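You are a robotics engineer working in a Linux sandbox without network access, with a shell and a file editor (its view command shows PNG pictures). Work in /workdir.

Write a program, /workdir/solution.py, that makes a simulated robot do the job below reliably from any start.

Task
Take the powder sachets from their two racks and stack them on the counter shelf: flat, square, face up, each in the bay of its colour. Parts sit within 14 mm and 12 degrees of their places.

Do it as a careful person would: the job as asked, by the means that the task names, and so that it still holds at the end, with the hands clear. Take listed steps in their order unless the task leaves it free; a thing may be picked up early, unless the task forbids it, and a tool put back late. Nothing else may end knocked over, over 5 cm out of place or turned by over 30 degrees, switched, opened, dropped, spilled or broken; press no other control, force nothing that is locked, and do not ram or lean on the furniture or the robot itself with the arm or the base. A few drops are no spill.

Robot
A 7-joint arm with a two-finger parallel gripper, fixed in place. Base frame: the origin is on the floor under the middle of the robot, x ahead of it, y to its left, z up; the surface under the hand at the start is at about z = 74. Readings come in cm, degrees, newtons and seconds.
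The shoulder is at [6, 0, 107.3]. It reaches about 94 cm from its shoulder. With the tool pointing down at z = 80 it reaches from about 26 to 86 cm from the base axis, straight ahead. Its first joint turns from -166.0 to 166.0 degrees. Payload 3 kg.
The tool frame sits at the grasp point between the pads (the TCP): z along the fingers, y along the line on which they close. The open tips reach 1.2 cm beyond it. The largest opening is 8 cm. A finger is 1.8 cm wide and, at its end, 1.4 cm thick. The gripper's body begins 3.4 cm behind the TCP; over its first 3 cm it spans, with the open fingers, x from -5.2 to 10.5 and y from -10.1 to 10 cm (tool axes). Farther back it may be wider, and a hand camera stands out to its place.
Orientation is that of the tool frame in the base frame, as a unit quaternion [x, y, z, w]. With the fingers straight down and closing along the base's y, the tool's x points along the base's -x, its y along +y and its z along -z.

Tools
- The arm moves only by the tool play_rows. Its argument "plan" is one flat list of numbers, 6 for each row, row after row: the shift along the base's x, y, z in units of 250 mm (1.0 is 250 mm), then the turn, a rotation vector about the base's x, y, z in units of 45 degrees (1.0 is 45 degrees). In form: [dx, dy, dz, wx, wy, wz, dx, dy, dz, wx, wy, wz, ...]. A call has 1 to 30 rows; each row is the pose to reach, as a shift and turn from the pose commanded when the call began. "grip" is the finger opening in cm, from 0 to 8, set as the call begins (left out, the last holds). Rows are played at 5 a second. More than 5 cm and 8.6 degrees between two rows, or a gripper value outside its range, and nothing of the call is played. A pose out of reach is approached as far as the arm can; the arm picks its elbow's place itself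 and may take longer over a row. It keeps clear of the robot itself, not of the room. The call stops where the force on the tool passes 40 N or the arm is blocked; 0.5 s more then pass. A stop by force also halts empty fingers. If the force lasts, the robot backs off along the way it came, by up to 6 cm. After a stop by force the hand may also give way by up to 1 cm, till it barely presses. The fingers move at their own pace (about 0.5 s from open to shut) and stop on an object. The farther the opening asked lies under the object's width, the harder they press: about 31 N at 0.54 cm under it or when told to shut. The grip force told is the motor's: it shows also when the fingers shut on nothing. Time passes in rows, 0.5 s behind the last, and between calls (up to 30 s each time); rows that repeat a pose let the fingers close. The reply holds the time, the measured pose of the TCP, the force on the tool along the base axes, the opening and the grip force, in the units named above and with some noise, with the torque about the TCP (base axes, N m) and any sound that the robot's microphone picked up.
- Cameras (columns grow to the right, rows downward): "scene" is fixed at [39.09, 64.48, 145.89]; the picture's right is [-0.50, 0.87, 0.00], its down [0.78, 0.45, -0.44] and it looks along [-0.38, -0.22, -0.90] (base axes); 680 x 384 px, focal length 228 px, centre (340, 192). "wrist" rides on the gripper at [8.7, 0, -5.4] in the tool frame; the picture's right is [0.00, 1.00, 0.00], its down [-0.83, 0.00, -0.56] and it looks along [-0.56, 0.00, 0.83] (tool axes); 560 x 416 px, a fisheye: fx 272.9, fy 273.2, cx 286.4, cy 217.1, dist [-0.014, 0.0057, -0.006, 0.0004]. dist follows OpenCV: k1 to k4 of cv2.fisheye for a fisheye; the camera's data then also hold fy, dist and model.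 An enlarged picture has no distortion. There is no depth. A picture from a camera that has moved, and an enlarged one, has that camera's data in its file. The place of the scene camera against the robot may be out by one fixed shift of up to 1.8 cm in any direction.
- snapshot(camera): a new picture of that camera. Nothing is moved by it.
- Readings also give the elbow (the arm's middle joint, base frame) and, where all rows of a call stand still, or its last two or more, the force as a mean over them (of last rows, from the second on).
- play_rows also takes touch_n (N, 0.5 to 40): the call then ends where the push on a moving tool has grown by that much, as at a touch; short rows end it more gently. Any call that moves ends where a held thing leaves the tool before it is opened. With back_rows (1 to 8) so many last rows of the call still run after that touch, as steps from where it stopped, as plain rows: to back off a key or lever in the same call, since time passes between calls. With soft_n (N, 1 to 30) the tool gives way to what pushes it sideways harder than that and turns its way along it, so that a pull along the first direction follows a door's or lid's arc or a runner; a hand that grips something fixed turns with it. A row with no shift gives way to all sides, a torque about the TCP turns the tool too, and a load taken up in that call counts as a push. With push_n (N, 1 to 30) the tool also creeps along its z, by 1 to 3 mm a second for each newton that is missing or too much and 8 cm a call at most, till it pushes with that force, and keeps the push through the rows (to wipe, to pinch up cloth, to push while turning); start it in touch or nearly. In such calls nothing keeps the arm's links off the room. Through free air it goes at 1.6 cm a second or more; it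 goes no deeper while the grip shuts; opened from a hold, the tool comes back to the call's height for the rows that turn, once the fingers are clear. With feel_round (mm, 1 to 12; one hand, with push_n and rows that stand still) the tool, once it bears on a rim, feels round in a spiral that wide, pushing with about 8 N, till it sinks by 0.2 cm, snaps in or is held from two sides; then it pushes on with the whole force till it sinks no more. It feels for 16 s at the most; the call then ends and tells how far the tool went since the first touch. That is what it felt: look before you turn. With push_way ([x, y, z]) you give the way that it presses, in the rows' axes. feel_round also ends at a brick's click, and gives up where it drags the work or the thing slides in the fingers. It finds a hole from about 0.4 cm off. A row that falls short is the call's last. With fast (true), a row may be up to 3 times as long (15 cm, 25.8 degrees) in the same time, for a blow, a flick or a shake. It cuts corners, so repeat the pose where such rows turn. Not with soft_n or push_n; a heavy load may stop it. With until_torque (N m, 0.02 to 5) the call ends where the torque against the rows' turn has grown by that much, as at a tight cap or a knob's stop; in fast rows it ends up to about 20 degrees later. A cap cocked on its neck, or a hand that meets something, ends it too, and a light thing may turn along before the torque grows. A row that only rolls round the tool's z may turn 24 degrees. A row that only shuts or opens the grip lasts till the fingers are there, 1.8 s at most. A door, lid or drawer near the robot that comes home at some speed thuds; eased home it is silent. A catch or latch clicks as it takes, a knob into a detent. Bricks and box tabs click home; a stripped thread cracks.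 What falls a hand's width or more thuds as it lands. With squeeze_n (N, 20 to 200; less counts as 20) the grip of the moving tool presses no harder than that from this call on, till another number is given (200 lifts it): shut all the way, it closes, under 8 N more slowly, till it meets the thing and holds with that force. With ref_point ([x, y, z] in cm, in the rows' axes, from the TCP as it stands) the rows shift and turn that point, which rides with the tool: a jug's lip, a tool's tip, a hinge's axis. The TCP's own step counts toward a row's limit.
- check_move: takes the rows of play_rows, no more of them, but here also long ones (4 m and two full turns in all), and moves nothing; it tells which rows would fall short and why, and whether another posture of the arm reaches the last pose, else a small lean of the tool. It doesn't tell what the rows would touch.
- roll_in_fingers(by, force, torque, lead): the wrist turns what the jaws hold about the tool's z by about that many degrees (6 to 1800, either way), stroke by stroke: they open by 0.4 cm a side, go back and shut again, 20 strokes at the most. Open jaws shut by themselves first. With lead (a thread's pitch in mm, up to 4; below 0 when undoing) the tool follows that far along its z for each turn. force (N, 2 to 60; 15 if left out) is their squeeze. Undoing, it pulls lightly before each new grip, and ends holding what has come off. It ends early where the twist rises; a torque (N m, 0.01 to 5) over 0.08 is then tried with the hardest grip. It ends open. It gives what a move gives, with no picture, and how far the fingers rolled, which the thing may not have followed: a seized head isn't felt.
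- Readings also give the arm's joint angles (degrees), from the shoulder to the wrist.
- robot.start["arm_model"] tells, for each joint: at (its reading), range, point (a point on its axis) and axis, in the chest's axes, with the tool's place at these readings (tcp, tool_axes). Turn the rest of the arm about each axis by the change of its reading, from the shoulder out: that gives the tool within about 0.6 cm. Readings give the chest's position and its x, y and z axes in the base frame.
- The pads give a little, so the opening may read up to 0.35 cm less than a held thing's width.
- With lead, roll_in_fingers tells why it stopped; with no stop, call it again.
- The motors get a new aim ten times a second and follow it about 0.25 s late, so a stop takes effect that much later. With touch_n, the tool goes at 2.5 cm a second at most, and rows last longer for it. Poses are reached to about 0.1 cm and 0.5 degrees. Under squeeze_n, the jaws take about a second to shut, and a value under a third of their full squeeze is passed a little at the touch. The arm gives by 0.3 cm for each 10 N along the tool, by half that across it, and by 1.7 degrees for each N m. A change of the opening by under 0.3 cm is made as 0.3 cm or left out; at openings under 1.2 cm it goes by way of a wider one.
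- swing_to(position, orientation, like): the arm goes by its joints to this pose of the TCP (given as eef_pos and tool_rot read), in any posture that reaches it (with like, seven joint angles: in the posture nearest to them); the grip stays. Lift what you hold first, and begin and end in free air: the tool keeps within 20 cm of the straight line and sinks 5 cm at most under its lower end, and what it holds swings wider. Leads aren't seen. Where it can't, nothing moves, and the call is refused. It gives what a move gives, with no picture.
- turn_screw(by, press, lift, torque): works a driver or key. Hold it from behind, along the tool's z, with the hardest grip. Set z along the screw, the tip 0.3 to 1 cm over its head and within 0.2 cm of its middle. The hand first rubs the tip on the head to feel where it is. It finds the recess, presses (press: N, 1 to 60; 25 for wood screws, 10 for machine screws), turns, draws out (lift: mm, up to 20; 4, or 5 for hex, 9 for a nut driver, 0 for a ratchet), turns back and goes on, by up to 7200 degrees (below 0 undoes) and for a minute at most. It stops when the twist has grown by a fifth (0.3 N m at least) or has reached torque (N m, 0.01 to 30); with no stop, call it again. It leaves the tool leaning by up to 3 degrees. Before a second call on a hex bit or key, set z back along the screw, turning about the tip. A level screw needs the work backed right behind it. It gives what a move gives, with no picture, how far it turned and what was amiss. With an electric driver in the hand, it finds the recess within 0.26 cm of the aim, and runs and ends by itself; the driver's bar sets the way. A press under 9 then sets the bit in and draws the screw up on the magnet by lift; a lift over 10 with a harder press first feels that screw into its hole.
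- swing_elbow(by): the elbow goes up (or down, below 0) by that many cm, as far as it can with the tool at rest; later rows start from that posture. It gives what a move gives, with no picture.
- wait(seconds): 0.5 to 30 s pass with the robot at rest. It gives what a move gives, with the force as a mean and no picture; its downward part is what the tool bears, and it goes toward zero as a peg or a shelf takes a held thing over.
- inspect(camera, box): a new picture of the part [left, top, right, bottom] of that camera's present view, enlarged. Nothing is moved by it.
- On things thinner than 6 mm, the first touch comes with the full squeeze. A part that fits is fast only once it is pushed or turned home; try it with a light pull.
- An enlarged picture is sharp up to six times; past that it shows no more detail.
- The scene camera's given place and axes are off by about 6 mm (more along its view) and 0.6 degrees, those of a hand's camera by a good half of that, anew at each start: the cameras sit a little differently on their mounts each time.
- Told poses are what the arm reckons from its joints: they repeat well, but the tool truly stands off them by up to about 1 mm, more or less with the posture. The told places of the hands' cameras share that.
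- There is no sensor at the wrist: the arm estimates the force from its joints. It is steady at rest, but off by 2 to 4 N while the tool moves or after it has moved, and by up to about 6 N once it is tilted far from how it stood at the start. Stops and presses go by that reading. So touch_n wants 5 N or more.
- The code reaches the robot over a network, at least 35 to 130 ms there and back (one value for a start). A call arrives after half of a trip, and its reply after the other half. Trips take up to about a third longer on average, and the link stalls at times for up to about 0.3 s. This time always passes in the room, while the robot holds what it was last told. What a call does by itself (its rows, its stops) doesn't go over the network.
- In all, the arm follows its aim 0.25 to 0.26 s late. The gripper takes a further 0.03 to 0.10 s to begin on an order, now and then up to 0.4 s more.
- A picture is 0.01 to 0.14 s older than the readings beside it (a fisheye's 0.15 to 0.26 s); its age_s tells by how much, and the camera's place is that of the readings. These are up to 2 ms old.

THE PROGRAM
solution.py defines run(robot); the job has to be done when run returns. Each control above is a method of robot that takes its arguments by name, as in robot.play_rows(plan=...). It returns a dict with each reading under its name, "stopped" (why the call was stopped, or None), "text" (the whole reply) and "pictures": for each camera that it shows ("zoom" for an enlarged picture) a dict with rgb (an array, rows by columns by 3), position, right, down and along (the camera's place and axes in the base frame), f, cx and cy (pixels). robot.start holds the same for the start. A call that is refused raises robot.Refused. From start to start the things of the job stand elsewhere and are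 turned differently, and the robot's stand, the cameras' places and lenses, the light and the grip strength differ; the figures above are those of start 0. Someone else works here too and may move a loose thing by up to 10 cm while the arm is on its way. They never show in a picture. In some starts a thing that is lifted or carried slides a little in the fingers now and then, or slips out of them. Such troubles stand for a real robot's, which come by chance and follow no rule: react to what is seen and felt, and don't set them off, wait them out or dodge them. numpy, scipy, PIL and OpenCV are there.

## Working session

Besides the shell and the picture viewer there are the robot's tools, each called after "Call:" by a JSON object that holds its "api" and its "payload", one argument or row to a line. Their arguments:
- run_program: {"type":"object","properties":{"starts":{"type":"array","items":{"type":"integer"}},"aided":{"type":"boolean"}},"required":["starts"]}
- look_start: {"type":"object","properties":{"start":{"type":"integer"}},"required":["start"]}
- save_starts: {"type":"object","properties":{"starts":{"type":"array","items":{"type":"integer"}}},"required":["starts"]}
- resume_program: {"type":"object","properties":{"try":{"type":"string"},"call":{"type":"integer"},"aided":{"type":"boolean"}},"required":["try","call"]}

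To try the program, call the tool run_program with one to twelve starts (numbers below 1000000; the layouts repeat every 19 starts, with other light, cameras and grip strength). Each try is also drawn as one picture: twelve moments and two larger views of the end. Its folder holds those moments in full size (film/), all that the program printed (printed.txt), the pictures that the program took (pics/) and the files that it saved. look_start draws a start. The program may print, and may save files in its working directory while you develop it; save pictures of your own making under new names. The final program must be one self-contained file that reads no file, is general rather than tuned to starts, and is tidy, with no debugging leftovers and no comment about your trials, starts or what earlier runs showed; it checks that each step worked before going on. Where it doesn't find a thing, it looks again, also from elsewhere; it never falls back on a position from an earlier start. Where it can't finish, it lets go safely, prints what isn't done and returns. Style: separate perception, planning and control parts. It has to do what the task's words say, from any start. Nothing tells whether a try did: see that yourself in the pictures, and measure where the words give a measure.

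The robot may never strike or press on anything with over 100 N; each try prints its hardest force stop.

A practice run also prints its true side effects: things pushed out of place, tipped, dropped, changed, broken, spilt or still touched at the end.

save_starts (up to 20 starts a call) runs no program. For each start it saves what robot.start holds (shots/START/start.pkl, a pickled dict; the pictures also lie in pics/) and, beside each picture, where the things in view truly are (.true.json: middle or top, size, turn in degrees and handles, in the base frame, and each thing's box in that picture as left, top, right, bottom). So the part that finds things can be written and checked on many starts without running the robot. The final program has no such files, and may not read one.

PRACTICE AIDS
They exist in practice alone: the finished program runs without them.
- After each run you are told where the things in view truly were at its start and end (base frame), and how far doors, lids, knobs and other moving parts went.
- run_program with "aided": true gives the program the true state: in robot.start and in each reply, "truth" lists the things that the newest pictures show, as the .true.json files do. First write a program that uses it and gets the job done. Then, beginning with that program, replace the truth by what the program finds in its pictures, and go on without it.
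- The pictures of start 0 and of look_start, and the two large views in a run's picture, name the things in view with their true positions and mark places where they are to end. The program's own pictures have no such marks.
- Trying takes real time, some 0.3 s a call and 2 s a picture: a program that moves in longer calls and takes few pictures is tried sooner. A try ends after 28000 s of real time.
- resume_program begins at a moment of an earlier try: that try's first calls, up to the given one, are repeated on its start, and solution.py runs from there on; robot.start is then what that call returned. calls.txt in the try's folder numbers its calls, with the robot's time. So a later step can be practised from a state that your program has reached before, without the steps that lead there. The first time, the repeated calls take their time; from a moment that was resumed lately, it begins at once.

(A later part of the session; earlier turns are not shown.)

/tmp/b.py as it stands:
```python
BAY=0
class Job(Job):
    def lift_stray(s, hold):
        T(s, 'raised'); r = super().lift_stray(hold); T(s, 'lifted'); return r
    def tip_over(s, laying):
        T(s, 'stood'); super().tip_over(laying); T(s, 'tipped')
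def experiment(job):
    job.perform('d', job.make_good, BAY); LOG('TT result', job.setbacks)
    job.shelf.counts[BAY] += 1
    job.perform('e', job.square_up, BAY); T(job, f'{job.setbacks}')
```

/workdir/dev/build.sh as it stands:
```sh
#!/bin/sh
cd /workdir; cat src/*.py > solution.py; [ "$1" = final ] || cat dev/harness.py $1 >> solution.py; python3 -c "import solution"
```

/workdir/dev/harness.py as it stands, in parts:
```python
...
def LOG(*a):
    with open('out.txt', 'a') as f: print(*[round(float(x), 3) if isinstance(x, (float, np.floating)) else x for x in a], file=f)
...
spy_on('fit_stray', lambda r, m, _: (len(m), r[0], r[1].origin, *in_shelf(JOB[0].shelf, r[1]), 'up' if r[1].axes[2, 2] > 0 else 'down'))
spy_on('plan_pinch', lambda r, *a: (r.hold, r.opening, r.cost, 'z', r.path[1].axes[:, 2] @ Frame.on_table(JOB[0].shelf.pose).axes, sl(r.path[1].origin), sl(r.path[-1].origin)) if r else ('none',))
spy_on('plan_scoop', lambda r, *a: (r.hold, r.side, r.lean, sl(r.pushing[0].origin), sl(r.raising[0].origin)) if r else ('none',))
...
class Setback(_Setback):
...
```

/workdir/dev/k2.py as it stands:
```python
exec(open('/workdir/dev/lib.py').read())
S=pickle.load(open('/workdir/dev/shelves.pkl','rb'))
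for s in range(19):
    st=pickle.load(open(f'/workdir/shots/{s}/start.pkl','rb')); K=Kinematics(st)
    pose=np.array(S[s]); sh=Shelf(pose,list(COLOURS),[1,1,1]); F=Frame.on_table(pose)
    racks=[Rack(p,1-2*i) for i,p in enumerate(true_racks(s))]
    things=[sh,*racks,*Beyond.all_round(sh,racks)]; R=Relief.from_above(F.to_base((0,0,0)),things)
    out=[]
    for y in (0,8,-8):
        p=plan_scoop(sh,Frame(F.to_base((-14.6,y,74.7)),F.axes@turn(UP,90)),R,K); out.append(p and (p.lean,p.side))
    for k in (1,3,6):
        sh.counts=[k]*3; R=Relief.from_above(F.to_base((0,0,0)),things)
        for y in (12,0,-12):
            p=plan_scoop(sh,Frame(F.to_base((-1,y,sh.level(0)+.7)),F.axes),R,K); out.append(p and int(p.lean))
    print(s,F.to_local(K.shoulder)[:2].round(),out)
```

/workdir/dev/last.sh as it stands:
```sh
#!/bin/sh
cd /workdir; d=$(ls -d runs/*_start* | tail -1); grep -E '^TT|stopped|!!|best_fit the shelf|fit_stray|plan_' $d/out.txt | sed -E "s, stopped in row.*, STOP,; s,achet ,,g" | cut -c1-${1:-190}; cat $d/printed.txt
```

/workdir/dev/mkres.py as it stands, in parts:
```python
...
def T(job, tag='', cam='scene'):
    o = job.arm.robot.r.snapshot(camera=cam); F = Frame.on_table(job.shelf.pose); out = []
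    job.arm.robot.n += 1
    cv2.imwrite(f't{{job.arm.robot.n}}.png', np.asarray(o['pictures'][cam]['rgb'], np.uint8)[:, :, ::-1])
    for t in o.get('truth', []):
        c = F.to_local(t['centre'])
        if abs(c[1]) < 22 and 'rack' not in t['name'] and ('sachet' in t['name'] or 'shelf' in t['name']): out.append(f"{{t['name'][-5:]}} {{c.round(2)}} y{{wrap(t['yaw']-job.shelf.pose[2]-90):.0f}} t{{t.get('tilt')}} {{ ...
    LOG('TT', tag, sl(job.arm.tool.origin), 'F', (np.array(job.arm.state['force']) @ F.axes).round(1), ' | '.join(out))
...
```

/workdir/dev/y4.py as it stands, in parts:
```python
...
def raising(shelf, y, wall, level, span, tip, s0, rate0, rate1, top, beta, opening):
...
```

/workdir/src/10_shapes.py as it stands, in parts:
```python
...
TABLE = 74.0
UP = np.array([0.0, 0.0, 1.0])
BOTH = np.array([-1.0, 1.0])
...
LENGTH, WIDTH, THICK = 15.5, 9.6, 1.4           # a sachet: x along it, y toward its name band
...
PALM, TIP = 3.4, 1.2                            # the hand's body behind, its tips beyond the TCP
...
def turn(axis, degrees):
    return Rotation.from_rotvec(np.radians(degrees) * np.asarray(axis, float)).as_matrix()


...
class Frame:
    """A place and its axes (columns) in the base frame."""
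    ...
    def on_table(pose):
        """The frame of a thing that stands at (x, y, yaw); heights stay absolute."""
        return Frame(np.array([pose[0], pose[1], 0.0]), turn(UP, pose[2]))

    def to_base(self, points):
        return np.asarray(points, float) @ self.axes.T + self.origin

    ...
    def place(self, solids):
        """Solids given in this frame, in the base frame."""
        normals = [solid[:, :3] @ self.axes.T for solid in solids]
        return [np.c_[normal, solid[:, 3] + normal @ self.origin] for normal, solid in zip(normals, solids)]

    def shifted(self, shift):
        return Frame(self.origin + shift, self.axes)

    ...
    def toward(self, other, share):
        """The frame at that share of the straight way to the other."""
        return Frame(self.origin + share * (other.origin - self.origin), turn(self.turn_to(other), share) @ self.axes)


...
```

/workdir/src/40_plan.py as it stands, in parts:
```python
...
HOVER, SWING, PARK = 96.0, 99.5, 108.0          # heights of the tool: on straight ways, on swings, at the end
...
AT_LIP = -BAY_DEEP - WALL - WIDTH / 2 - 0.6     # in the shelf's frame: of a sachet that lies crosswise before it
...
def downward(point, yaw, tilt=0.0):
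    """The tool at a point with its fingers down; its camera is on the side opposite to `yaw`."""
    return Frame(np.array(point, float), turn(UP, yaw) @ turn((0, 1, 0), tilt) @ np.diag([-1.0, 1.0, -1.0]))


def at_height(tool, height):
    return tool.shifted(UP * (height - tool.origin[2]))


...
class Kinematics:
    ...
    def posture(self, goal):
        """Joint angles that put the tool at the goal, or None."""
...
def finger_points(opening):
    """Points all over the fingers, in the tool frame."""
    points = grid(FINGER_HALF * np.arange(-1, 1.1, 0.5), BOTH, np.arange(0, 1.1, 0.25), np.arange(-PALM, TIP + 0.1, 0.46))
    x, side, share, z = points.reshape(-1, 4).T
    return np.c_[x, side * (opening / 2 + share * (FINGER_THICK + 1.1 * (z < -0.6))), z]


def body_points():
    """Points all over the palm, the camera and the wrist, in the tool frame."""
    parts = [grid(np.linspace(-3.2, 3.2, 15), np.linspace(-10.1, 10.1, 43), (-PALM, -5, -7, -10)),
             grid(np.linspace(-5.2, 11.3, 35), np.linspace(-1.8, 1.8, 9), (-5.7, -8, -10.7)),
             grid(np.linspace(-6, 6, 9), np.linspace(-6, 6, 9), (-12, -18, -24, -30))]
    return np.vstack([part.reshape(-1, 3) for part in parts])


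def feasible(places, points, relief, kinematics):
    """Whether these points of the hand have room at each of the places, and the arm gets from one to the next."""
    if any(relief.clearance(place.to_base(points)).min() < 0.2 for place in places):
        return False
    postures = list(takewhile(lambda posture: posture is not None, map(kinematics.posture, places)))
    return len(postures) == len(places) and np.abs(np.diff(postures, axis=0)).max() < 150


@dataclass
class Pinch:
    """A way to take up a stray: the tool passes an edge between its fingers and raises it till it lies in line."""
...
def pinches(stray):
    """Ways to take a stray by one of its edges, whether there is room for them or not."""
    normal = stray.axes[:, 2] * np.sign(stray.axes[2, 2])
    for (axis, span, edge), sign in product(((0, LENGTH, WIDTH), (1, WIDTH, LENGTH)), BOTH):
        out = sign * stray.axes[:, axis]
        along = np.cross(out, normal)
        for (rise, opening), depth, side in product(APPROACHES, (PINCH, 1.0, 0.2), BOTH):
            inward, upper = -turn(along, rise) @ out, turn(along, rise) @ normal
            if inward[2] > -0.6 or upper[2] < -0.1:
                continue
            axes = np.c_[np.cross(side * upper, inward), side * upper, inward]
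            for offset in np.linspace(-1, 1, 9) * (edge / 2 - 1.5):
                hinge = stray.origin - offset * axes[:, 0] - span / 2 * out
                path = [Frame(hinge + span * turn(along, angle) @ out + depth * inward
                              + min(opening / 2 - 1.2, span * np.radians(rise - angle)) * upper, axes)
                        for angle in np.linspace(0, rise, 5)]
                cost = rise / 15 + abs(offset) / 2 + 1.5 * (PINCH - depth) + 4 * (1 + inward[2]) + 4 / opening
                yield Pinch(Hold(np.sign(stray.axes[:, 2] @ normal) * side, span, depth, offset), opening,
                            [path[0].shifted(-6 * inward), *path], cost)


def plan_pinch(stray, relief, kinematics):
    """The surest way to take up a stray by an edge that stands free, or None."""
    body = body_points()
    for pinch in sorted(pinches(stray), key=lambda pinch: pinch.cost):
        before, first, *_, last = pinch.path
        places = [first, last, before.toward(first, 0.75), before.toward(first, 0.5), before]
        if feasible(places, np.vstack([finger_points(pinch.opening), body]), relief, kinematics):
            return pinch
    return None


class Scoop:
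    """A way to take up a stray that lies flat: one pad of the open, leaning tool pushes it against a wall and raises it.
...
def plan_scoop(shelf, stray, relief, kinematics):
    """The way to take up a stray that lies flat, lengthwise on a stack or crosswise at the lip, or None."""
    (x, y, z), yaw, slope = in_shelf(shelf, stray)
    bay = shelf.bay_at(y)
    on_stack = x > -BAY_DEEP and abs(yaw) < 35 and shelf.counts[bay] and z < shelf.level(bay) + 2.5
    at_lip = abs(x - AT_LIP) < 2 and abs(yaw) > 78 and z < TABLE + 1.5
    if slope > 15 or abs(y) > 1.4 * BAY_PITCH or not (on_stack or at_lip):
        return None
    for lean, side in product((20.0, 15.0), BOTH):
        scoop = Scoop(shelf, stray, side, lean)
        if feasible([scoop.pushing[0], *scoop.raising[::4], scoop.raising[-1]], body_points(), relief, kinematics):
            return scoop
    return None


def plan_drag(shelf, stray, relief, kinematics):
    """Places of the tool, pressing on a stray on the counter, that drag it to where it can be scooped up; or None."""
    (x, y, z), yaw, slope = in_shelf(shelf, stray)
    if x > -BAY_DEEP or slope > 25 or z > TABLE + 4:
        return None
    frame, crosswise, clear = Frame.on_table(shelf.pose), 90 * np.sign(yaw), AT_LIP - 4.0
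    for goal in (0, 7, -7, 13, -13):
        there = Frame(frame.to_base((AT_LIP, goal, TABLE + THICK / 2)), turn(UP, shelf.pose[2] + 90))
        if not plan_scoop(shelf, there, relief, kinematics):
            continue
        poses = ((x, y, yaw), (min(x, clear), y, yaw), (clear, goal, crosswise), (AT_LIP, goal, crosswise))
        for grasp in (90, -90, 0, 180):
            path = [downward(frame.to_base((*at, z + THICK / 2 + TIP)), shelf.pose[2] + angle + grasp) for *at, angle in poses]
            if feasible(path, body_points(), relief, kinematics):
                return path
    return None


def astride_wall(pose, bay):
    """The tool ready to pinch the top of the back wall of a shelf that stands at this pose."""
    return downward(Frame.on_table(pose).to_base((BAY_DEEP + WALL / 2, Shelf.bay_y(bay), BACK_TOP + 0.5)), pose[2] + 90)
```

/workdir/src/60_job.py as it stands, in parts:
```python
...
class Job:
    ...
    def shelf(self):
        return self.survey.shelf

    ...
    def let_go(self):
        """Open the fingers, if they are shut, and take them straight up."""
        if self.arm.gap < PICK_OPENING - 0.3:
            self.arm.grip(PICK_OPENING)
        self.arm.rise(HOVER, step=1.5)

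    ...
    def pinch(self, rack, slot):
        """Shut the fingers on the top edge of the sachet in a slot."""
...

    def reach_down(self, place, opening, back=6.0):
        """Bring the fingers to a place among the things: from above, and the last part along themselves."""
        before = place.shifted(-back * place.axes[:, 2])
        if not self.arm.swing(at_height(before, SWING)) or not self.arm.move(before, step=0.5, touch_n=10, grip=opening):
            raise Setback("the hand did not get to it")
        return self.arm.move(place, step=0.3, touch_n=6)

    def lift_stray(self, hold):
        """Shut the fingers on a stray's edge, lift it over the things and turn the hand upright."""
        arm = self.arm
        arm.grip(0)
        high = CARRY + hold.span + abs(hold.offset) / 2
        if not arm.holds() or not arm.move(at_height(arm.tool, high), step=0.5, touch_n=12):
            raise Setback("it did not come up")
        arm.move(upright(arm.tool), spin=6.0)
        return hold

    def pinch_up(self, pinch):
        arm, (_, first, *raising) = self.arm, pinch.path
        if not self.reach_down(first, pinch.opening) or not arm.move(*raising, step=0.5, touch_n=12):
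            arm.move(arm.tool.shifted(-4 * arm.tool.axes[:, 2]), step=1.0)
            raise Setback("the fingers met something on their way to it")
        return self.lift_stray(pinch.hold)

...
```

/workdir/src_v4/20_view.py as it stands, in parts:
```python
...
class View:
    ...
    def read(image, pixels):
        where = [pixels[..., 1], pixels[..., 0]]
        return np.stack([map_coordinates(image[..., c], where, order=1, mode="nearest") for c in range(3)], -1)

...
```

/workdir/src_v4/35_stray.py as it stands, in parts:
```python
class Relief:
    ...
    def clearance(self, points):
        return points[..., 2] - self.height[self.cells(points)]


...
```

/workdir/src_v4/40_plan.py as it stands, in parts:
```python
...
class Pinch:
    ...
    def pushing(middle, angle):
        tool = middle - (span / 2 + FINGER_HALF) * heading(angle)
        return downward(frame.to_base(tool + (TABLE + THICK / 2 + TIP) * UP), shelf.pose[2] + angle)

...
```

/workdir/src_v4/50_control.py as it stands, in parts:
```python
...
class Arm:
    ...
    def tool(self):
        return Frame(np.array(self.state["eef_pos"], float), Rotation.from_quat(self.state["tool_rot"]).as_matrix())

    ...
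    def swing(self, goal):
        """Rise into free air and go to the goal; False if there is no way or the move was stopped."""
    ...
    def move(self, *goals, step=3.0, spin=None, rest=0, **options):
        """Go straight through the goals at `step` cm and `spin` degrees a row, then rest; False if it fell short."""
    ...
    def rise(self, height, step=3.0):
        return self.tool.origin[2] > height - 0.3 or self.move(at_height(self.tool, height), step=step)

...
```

```bash
cd /workdir; python3 - <<'EOF'
p='src/40_plan.py'; s=open(p).read()
a=s.index('def feasible('); b=s.index('@dataclass\nclass Pinch')
s=s[:a]+'''def way_in(place):
    """How the fingers come to a place among the things: from above, and the last part along themselves."""
    before = place.shifted(-5 * place.axes[:, 2])
    return [at_height(before, SWING), before, place]


def effort(places, points, relief, kinematics):
    """How far the elbow folds on the way in to the places and through them; infinite if the hand has no room or the arm no posture."""
    above, before, first = way_in(places[0])
    places = [above, above.toward(before, 0.6), before, before.toward(first, 0.5), before.toward(first, 0.75), *places]
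    if any(relief.clearance(place.to_base(points)).min() < 0.2 for place in reversed(places)):
        return np.inf
    postures = np.array(list(takewhile(lambda posture: posture is not None, map(kinematics.posture, places))))
    return postures[:, 3].max() if len(postures) == len(places) and np.abs(np.diff(postures, axis=0)).max() < 150 else np.inf


'''+s[b:]
s=s.replace('''                            [path[0].shifted(-6 * inward), *path], cost)''','''                            path, cost)''')
s=s.replace('''        before, first, *_, last = pinch.path
        places = [first, last, before.toward(first, 0.75), before.toward(first, 0.5), before]
        if feasible(places, np.vstack([finger_points(pinch.opening), body]), relief, kinematics):
''','''        if effort(pinch.path[::4], np.vstack([finger_points(pinch.opening), body]), relief, kinematics) < np.inf:
''')
s=s.replace('''    for lean, side in product((20.0, 15.0), BOTH):
        scoop = Scoop(shelf, stray, side, lean)
        if feasible([scoop.pushing[0], *scoop.raising[::4], scoop.raising[-1]], body_points(), relief, kinematics):
''','''    for lean, side in product((20.0, 15.0), BOTH):
        scoop = Scoop(shelf, stray, side, lean)
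        if effort([scoop.pushing[0], *scoop.raising[::4], scoop.raising[-1]], body_points(), relief, kinematics) < np.inf:
''')
a=s.index("    for goal in (0, 7, -7"); b=s.index('def astride_wall')
s=s[:a]+'''    for goal in (0, 7, -7, 14, -14):
        there = Frame(frame.to_base((AT_LIP, goal, TABLE + THICK / 2)), turn(UP, shelf.pose[2] + 90))
        if plan_scoop(shelf, there, relief, kinematics):
            poses = ((x, y, yaw), (min(x, clear), y, yaw), (clear, goal, yaw), (clear, goal, crosswise), (AT_LIP, goal, crosswise))
            paths = [[downward(frame.to_base((*at, z + THICK / 2 + TIP)), shelf.pose[2] + angle + grasp, tilt) for *at, angle in poses]
                     for grasp, tilt in product((0, 90, 180, 270), 15 * BOTH)]
            efforts = [effort(path, body_points(), relief, kinematics) for path in paths]
            if min(efforts) < np.inf:
                return paths[np.argmin(efforts)]
    return None


'''+s[b:]
open(p,'w').write(s)
p='src/60_job.py'; s=open(p).read()
a=s.index('    def reach_down('); b=s.index('    def lift_stray')
s=s[:a]+'''    def reach_down(self, place, opening):
        """Bring the fingers to a place among the things; False if they touched something on the last part."""
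        above, before, _ = way_in(place)
        if not self.arm.swing(above) or not self.arm.move(before, step=0.5, touch_n=10, grip=opening):
            raise Setback("the hand did not get to it")
        return self.arm.move(place, step=0.3, touch_n=6)

'''+s[b:]
s=s.replace("arm, (_, first, *raising) = self.arm, pinch.path","arm, (first, *raising) = self.arm, pinch.path")
open(p,'w').write(s)
p='dev/harness.py'; s=open(p).read()
s=s.replace("r.path[1]","r.path[0]"); open(p,'w').write(s)
EOF
sed -i 's/for y in (0,8,-8)/for y in (0,7,-7,14,-14)/; s/out.append(p and (p.lean,p.side))/out.append(p and int(p.lean))/' dev/k2.py; python3 dev/k2.py | sed 's/None/-/g; s/,//g'
(echo BAY=0; cat dev/y11.py) > /tmp/b.py; python3 dev/mkres.py 022_start3 83 /tmp/b.py
```

```text
0 [-53.   7.] [20 20 20 20 20 20 20 20 20 20 20 20 20 20]
1 [-47.  -8.] [- 20 - 20 - 20 20 20 20 20 20 20 20 20]
2 [-52.   6.] [20 20 20 20 20 20 20 20 20 20 20 20 20 20]
3 [-47.  -8.] [- 20 - 20 - 20 20 20 20 20 20 20 20 20]
4 [-46.  -4.] [- - - 20 - 20 20 20 20 20 20 20 20 20]
5 [-63.  -3.] [20 20 20 20 20 20 20 20 20 20 20 20 20 20]
6 [-47.   7.] [- - - - 20 20 20 20 20 20 20 20 20 20]
7 [-58.   2.] [20 20 20 20 20 20 20 20 20 20 20 20 20 20]
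8 [-53.  -3.] [20 20 20 20 20 20 20 20 20 20 20 20 20 20]
9 [-62.  -8.] [20 20 20 20 20 20 20 20 20 20 20 20 20 20]
10 [-58.  -8.] [20 20 20 20 20 20 20 20 20 20 20 20 20 20]
11 [-52.  17.] [20 20 20 20 20 20 20 20 20 20 20 20 20 20]
12 [-41.  -9.] [- - - 20 - 20 20 - 20 20 - 20 20 -]
13 [-57.  -8.] [20 20 20 20 20 20 20 20 20 20 20 20 20 20]
14 [-52.   2.] [20 20 20 20 20 20 20 20 20 20 20 20 20 20]
15 [-52.  -3.] [20 20 20 20 20 20 20 20 20 20 20 20 20 20]
16 [-52.   2.] [20 20 20 20 20 20 20 20 20 20 20 20 20 20]
17 [-48.   2.] [- - - - 20 20 20 20 20 20 20 20 20 20]
18 [-53.   2.] [20 20 20 20 20 20 20 20 20 20 20 20 20 20]
```

Call:
{"api": "resume_program", "payload": {
  "try": "022_start3",
  "call": 83,
  "aided": true
}}

```text
start 3: the program ran to its end; ended at 436 s after 135 calls; force stops 12, the hardest at 70 N; side effects: none; picture: runs/042_start3/film.png
truly, at the start (base frame, cm): washing powder sachet middle [4.7, 50.7, 79.3], turned 135.0 degrees; washing powder sachet middle [6.4, 53.7, 79.3], turned 135.0 degrees; washing powder sachet middle [8.2, 56.7, 79.3], turned 135.0 degrees; washing powder sachet middle [9.9, 59.8, 79.3], turned 135.0 degrees; washing powder sachet middle [11.7, 62.8, 79.3], turned 135.0 degrees; washing powder sachet middle [13.4, 65.9, 79.3], turned 135.0 degrees; washing powder sachet middle [15.1, 68.9, 79.3], turned 135.0 degrees; washing powder sachet middle [16.9, 71.9, 79.3], turned 135.0 degrees; washing powder sachet middle [18.6, 75.0, 79.3], turned 135.0 degrees; washing powder sachet middle [48.8, 3.2, 79.3], turned 135.0 degrees; washing powder sachet middle [51.1, 5.8, 79.3], turned 135.0 degrees; washing powder sachet middle [53.4, 8.4, 79.3], turned 135.0 degrees; washing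 powder sachet middle [55.7, 11.0, 79.3], turned 135.0 degrees; washing powder sachet middle [58.1, 13.6, 79.3], turned 135.0 degrees; washing powder sachet middle [60.4, 16.2, 79.3], turned 135.0 degrees; washing powder sachet middle [62.7, 18.8, 79.3], turned 135.0 degrees
truly, at the end (base frame, cm): washing powder sachet middle [15.5, 31.0, 74.7], turned 166.0 degrees; washing powder sachet middle [6.4, 53.7, 79.3], turned 108.0 degrees; washing powder sachet middle [8.2, 56.7, 79.3], turned 140.0 degrees; washing powder sachet middle [9.9, 59.8, 79.3], turned -180.0 degrees; washing powder sachet middle [26.1, 47.5, 77.0], turned -45.0 degrees; washing powder sachet middle [13.4, 65.8, 79.3], turned -164.0 degrees; washing powder sachet middle [25.4, 47.2, 75.5], turned -45.0 degrees; washing powder sachet middle [16.9, 71.9, 79.3], turned -143.0 degrees; washing powder sachet middle [18.6, 75.0, 79.3], turned -143.0 degrees; washing powder sachet middle [48.8, 3.2, 79.3], turned 135.0 degrees; washing powder sachet middle [51.1, 5.8, 79.3], turned 135.0 degrees; washing powder sachet middle [53.4, 8.4, 79.3], turned 135.0 degrees; washing powder sachet middle [55.7, 11.0, 79.3], turned 135.0 degrees; washing powder sachet middle [58.1, 13.6, 79.3], turned 135.0 degrees; washing powder sachet middle [60.4, 16.2, 79.3], turned 135.0 degrees; washing powder sachet middle [62.7, 18.8, 79.3], turned 135.0 degrees
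```

```bash
cd /workdir; dev/last.sh 200 | grep -v 'best_fit\|none'
```

```text
fit_stray 4 0.179 [19.71 27.19 74.53] [-18.47   1.3   74.53] 11.541 4.281 down
fit_stray 4 0.267 [19.67 26.99 74.55] [-18.6    1.14  74.55] 13.353 1.309 down
plan_scoop Hold(face=np.float64(1.0), span=9.6, depth=1.7, offset=0.0) -1.0 20.0 [-17.2   7.   76.4] [-14.8   7.   76.2]
plan_drag [-18.6   1.1  76.5] [-18.6   1.1  76.5] [-18.6   7.   76.5] [-18.6   7.   76.5] [-14.6   7.   76.5]
   #111 play_ 194.2 [19.81, 27.29, 76.85] F [-1.4, -0.6, -3.0] g 4.23 0.1 q [62, 13, 1, 161, 2, 21, 2] STOP
   #112 play_ 195.1 [19.72, 27.12, 76.8] F [0.7, 1.0, -1.5] g 4.23 0.1 q [62, 12, 1, 161, 2, 21, 2] STOP
!! SETBACK it fell and could not be brought to the shelf's lip
fit_stray 4 0.268 [19.68 27.06 74.47] [-18.55   1.16  74.47] 13.499 1.583 down
plan_scoop Hold(face=np.float64(1.0), span=9.6, depth=1.7, offset=0.0) -1.0 20.0 [-17.2   7.   76.4] [-14.8   7.   76.2]
plan_drag [-18.6   1.2  76.4] [-18.6   1.2  76.4] [-18.6   7.   76.4] [-18.6   7.   76.4] [-14.6   7.   76.4]
   #129 play_ 237.8 [19.88, 27.3, 76.79] F [0.6, 1.9, 1.1] g 4.23 0.0 q [62, 13, 1, 161, 2, 21, 2] STOP
   #130 play_ 238.8 [19.65, 27.15, 76.79] F [-2.0, 0.9, 0.0] g 4.23 0.0 q [62, 12, 1, 161, 3, 21, 2] STOP
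!! SETBACK it fell and could not be brought to the shelf's lip
fit_stray 4 0.269 [19.58 26.99 74.51] [-18.66   1.18  74.51] 12.757 1.526 down
plan_scoop Hold(face=np.float64(1.0), span=9.6, depth=1.7, offset=0.0) -1.0 20.0 [-17.2   7.   76.4] [-14.8   7.   76.2]
plan_drag [-18.7   1.2  76.4] [-18.7   1.2  76.4] [-18.6   7.   76.4] [-18.6   7.   76.4] [-14.6   7.   76.4]
   #147 play_ 281.6 [19.71, 27.32, 76.9] F [0.4, 1.3, -1.8] g 4.23 0.1 q [62, 12, 1, 161, 3, 22, 3] STOP
   #148 play_ 282.2 [19.71, 27.32, 76.86] F [0.3, 0.2, -0.5] g 4.23 0.2 q [62, 13, 1, 161, 3, 22, 3] STOP
!! SETBACK it fell and could not be brought to the shelf's lip
fit_stray 4 0.267 [19.58 26.97 74.53] [-18.68   1.16  74.53] 12.656 2.275 down
plan_scoop Hold(face=np.float64(1.0), span=9.6, depth=1.7, offset=0.0) -1.0 20.0 [-17.2   7.   76.4] [-14.8   7.   76.2]
plan_drag [-18.7   1.2  76.4] [-18.7   1.2  76.4] [-18.6   7.   76.4] [-18.6   7.   76.4] [-14.6   7.   76.4]
   #165 play_ 325.2 [19.77, 27.33, 76.79] F [1.1, -1.3, 1.4] g 4.23 0.1 q [62, 13, 1, 161, 3, 22, 2] STOP
   #166 play_ 326.5 [19.7, 27.2, 77.03] F [-1.7, 4.5, -2.2] g 4.23 0.1 q [62, 12, 1, 161, 3, 21, 2] STOP
!! SETBACK it fell and could not be brought to the shelf's lip
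   #167 play_ 327.6 [19.66, 27.13, 76.84] F [-0.3, -0.8, -1.8] g 4.23 0.0 q [62, 12, 1, 161, 3, 21, 2] STOP
fit_stray 4 0.267 [19.61 26.99 74.45] [-18.65   1.2   74.45] 12.998 1.517 down
plan_scoop Hold(face=np.float64(1.0), span=9.6, depth=1.7, offset=0.0) -1.0 20.0 [-17.2   7.   76.4] [-14.8   7.   76.2]
plan_drag [-18.7   1.2  76.3] [-18.7   1.2  76.3] [-18.6   7.   76.3] [-18.6   7.   76.3] [-14.6   7.   76.3]
   #184 play_ 369.7 [19.85, 27.32, 76.86] F [-1.0, 0.5, -2.9] g 4.23 0.1 q [64, 13, -1, 161, 4, 21, 1] STOP
   #185 play_ 374.5 [15.42, 31.06, 76.82] F [-1.0, 1.0, 2.2] g 4.23 0.0 q [71, 14, 2, 158, -9, 23, -3] STOP
!! SETBACK it fell and could not be brought to the shelf's lip
fit_stray 4 0.277 [15.52 31.23 74.48] [-18.53   7.03  74.48] 27.821 2.568 down
plan_scoop Hold(face=np.float64(1.0), span=9.6, depth=1.7, offset=0.0) -1.0 20.0 [-17.2   7.   76.4] [-14.8   7.   76.2]
plan_drag [-18.5   7.   76.4] [-18.6   7.   76.4] [-18.6   7.   76.4] [-18.6   7.   76.4] [-14.6   7.   76.4]
   #202 play_ 418.0 [15.72, 31.56, 76.86] F [0.7, 1.0, -2.8] g 4.23 0.1 q [69, 14, 4, 157, -3, 24, 2] STOP
   #203 play_ 419.5 [15.46, 31.0, 76.8] F [-0.1, 0.2, -2.2] g 4.23 0.1 q [69, 14, 3, 158, -6, 23, 0] STOP
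!! SETBACK it fell and could not be brought to the shelf's lip
!! SETBACK it fell and could not be brought to the shelf's lip
TT result {'d': Setback("it fell and could not be brought to the shelf's lip")}
TT {'d': Setback("it fell and could not be brought to the shelf's lip")} [ -0.   12.  101.5] F [ 0.7 -0.6 -1.2] [-18.74   7.01  74.7 ] y31 t180 [74.0, 75.4] | [ 0.44 11.13 77.  ] y180 t0 [76.2, 77.7] 
```

```bash
cd /workdir; ls runs/042_start3 runs/042_start3/film | head -40; grep -E '#(109|110|111|112|185|167) ' runs/042_start3/out.txt | cut -c1-260; grep -iE 'force|stop' runs/042_start3/calls.txt | head -5; sed -n '108,113p' runs/042_start3/calls.txt | cut -c1-200
```

```text
runs/042_start3:
calls.txt
film
film.png
log.pkl
out.txt
pics
printed.txt
solution.py
t218.png

runs/042_start3/film:
00_125s.png
01_141s.png
02_167s.png
03_194s.png
04_225s.png
05_253s.png
06_269s.png
07_301s.png
08_337s.png
09_378s.png
10_427s.png
11_436s.png
   #109 play_ 188.6 [20.35, 28.03, 84.69] F [0.4, 2.3, -2.1] g 4.23 0.0 q [62, -4, 0, 162, 2, 37, 3] 
   #110 play_ 190.9 [20.36, 28.07, 80.23] F [0.3, 1.7, -0.6] g 4.23 0.0 q [62, 6, 1, 161, 2, 28, 2] 
   #111 play_ 194.2 [19.81, 27.29, 76.85] F [-1.4, -0.6, -3.0] g 4.23 0.1 q [62, 13, 1, 161, 2, 21, 2] stopped in row 14: the force on the tool passed its limit at 40 N (the stops so far: 1, the hardest at 40 N
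   #112 play_ 195.1 [19.72, 27.12, 76.8] F [0.7, 1.0, -1.5] g 4.23 0.1 q [62, 12, 1, 161, 2, 21, 2] stopped in row 2: the force on the tool passed its limit at 42 N (the  stops so far: 2, the hardest at 42 N
   #167 play_ 327.6 [19.66, 27.13, 76.84] F [-0.3, -0.8, -1.8] g 4.23 0.0 q [62, 12, 1, 161, 3, 21, 2] stopped in row 1: the force on the tool passed its limit at 45 N (the  stops so far: 9, the hardest at 70 N
   #185 play_ 374.5 [15.42, 31.06, 76.82] F [-1.0, 1.0, 2.2] g 4.23 0.0 q [71, 14, 2, 158, -9, 23, -3] stopped in row 22: the force on the tool passed its limit at 47 N (the stops so far: 10, the hardest at 70 N
108 182.0 s swing_to
109 188.6 s play_rows
110 190.9 s play_rows
111 194.2 s play_rows
112 195.1 s play_rows
113 198.3 s play_rows
```

View /workdir/runs/042_start3/film.png

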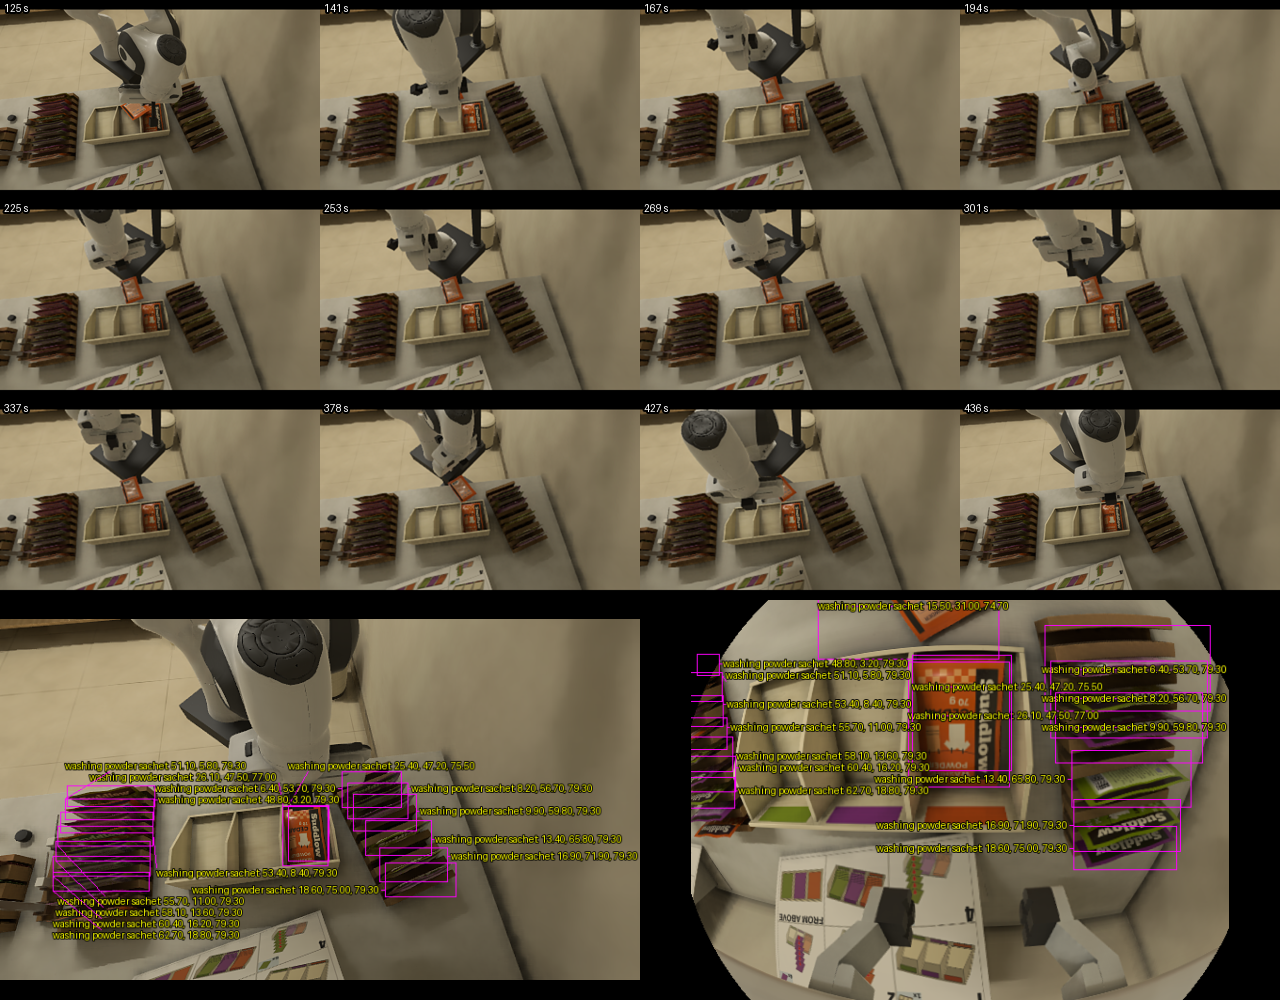

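```bash
cd /workdir; cat > dev/y12.py <<'EOF'
def experiment(job):
    arm, shelf = job.arm, job.shelf
    job.let_go(); F = Frame.on_table(shelf.pose)
    P = lambda x, y, z, yaw: downward(F.to_base((x, y, z)), shelf.pose[2] + yaw + G, TILT)
    best = min(product((0, 90, 180, 270), (-15, 15)), key=lambda c: (lambda q: 999 if q is None else q[3])(arm.kinematics.posture(downward(F.to_base((-18.5, 1.2, 77)), shelf.pose[2] + 13 + c[0], c[1]))) + 0 * c[0])
    G, TILT = best; LOG('TT', best)
    job.reach_down(P(-18.5, 1.2, 77.3, 13), 4.2)
    for z in (77.0, 76.9, 76.8, 76.7):
        ok = arm.move(P(-18.5, 1.2, z, 13), step=.05, rest=3); LOG('TT', z, ok, arm.tool.origin[2], arm.state['force'], arm.state['stopped'])
    z = arm.tool.origin[2]
    for y, yaw in ((4, 13), (7, 13), (7, 40), (7, 65), (7, 90)):
        ok = arm.move(P(-18.5, y, z, yaw), step=.3, spin=3, rest=2); T(job, f"{ok} {arm.tool.origin[2]} {(arm.state['stopped'] or '')[:70]}")
    arm.rise(90)
EOF
python3 dev/mkres.py 022_start3 83 dev/y12.py
```

```text
(no output)
```

Call:
{"api": "resume_program", "payload": {
  "try": "022_start3",
  "call": 83,
  "aided": true
}}

```text
start 3: the program ran to its end; ended at 166 s after 19 calls; force stops 3, the hardest at 55 N; side effects: none; picture: runs/043_start3/film.png
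truly, at the start (base frame, cm): washing powder sachet middle [4.7, 50.7, 79.3], turned 135.0 degrees; washing powder sachet middle [6.4, 53.7, 79.3], turned 135.0 degrees; washing powder sachet middle [8.2, 56.7, 79.3], turned 135.0 degrees; washing powder sachet middle [9.9, 59.8, 79.3], turned 135.0 degrees; washing powder sachet middle [11.7, 62.8, 79.3], turned 135.0 degrees; washing powder sachet middle [13.4, 65.9, 79.3], turned 135.0 degrees; washing powder sachet middle [15.1, 68.9, 79.3], turned 135.0 degrees; washing powder sachet middle [16.9, 71.9, 79.3], turned 135.0 degrees; washing powder sachet middle [18.6, 75.0, 79.3], turned 135.0 degrees; washing powder sachet middle [48.8, 3.2, 79.3], turned 135.0 degrees; washing powder sachet middle [51.1, 5.8, 79.3], turned 135.0 degrees; washing powder sachet middle [53.4, 8.4, 79.3], turned 135.0 degrees; washing powder sachet middle [55.7, 11.0, 79.3], turned 135.0 degrees; washing powder sachet middle [58.1, 13.6, 79.3], turned 135.0 degrees; washing powder sachet middle [60.4, 16.2, 79.3], turned 135.0 degrees; washing powder sachet middle [62.7, 18.8, 79.3], turned 135.0 degrees
truly, at the end (base frame, cm): washing powder sachet middle [18.9, 29.0, 74.7], turned 148.0 degrees; washing powder sachet middle [6.4, 53.7, 79.3], turned 108.0 degrees; washing powder sachet middle [8.2, 56.7, 79.3], turned 140.0 degrees; washing powder sachet middle [9.9, 59.8, 79.3], turned -180.0 degrees; washing powder sachet middle [26.1, 47.5, 77.0], turned -45.0 degrees; washing powder sachet middle [13.4, 65.8, 79.3], turned -164.0 degrees; washing powder sachet middle [25.4, 47.2, 75.5], turned -45.0 degrees; washing powder sachet middle [16.9, 71.9, 79.3], turned -143.0 degrees; washing powder sachet middle [18.6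, 75.0, 79.3], turned -143.0 degrees; washing powder sachet middle [48.8, 3.2, 79.3], turned 135.0 degrees; washing powder sachet middle [51.1, 5.8, 79.3], turned 135.0 degrees; washing powder sachet middle [53.4, 8.4, 79.3], turned 135.0 degrees; washing powder sachet middle [55.7, 11.0, 79.3], turned 135.0 degrees; washing powder sachet middle [58.1, 13.6, 79.3], turned 135.0 degrees; washing powder sachet middle [60.4, 16.2, 79.3], turned 135.0 degrees; washing powder sachet middle [62.7, 18.8, 79.3], turned 135.0 degrees
```

```bash
cd /workdir; dev/last.sh 170 | grep -v 'best_fit\|none'
```

```text
TT (0, 15)
TT 77.0 True 76.94 [0.5, 1.4, -4.0] None
TT 76.9 True 76.94 [0.6, 1.6, -4.2] None
   #90 play_ 148.7 [19.73, 27.1, 76.85] F [-0.2, 0.7, -1.7] g 4.23 0.1 q [61, 12, 2, 162, 2, 21, 2] STOP
TT 76.8 False 76.85 [-0.2, 0.7, -1.7] STOP
   #91 play_ 151.0 [19.74, 27.12, 76.81] F [-0.3, 2.5, -2.2] g 4.23 0.2 q [61, 13, 2, 161, 2, 21, 2] STOP
TT 76.7 False 76.81 [-0.3, 2.5, -2.2] STOP
TT True 76.84  [-18.5   4.   76.8] F [ 1.8  0.8 -0.3] [-18.33   1.61  74.7 ] y13 t180 [74.0, 75.4] | [ 0.42 11.12 77.  ] y180 t0 [76.2, 77.7] | [-0.28 11.41 75.5 ] y180 t
TT True 76.82  [-18.5   7.1  76.8] F [ 1.7  1.4 -1.7] [-18.26   2.53  74.7 ] y14 t180 [74.0, 75.4] | [ 0.42 11.12 77.  ] y180 t0 [76.2, 77.7] | [-0.28 11.41 75.5 ] y180 t
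TT True 76.82  [-18.5   7.   76.8] F [ 0.6  1.8 -0.9] [-17.84   2.81  74.7 ] y14 t180 [74.0, 75.4] | [ 0.42 11.12 77.  ] y180 t0 [76.2, 77.7] | [-0.28 11.41 75.5 ] y180 t
TT True 76.8  [-18.5   7.   76.8] F [1.  0.6 1.7] [-17.76   3.02  74.7 ] y13 t180 [74.0, 75.4] | [ 0.42 11.12 77.  ] y180 t0 [76.2, 77.7] | [-0.28 11.41 75.5 ] y180 t0 [7
   #100 play_ 164.8 [15.61, 31.18, 76.8] F [-0.9, 1.4, -2.1] g 4.23 0.1 q [71, 14, 1, 158, -33, 21, -15] STOP
TT False 76.8 STOP
```

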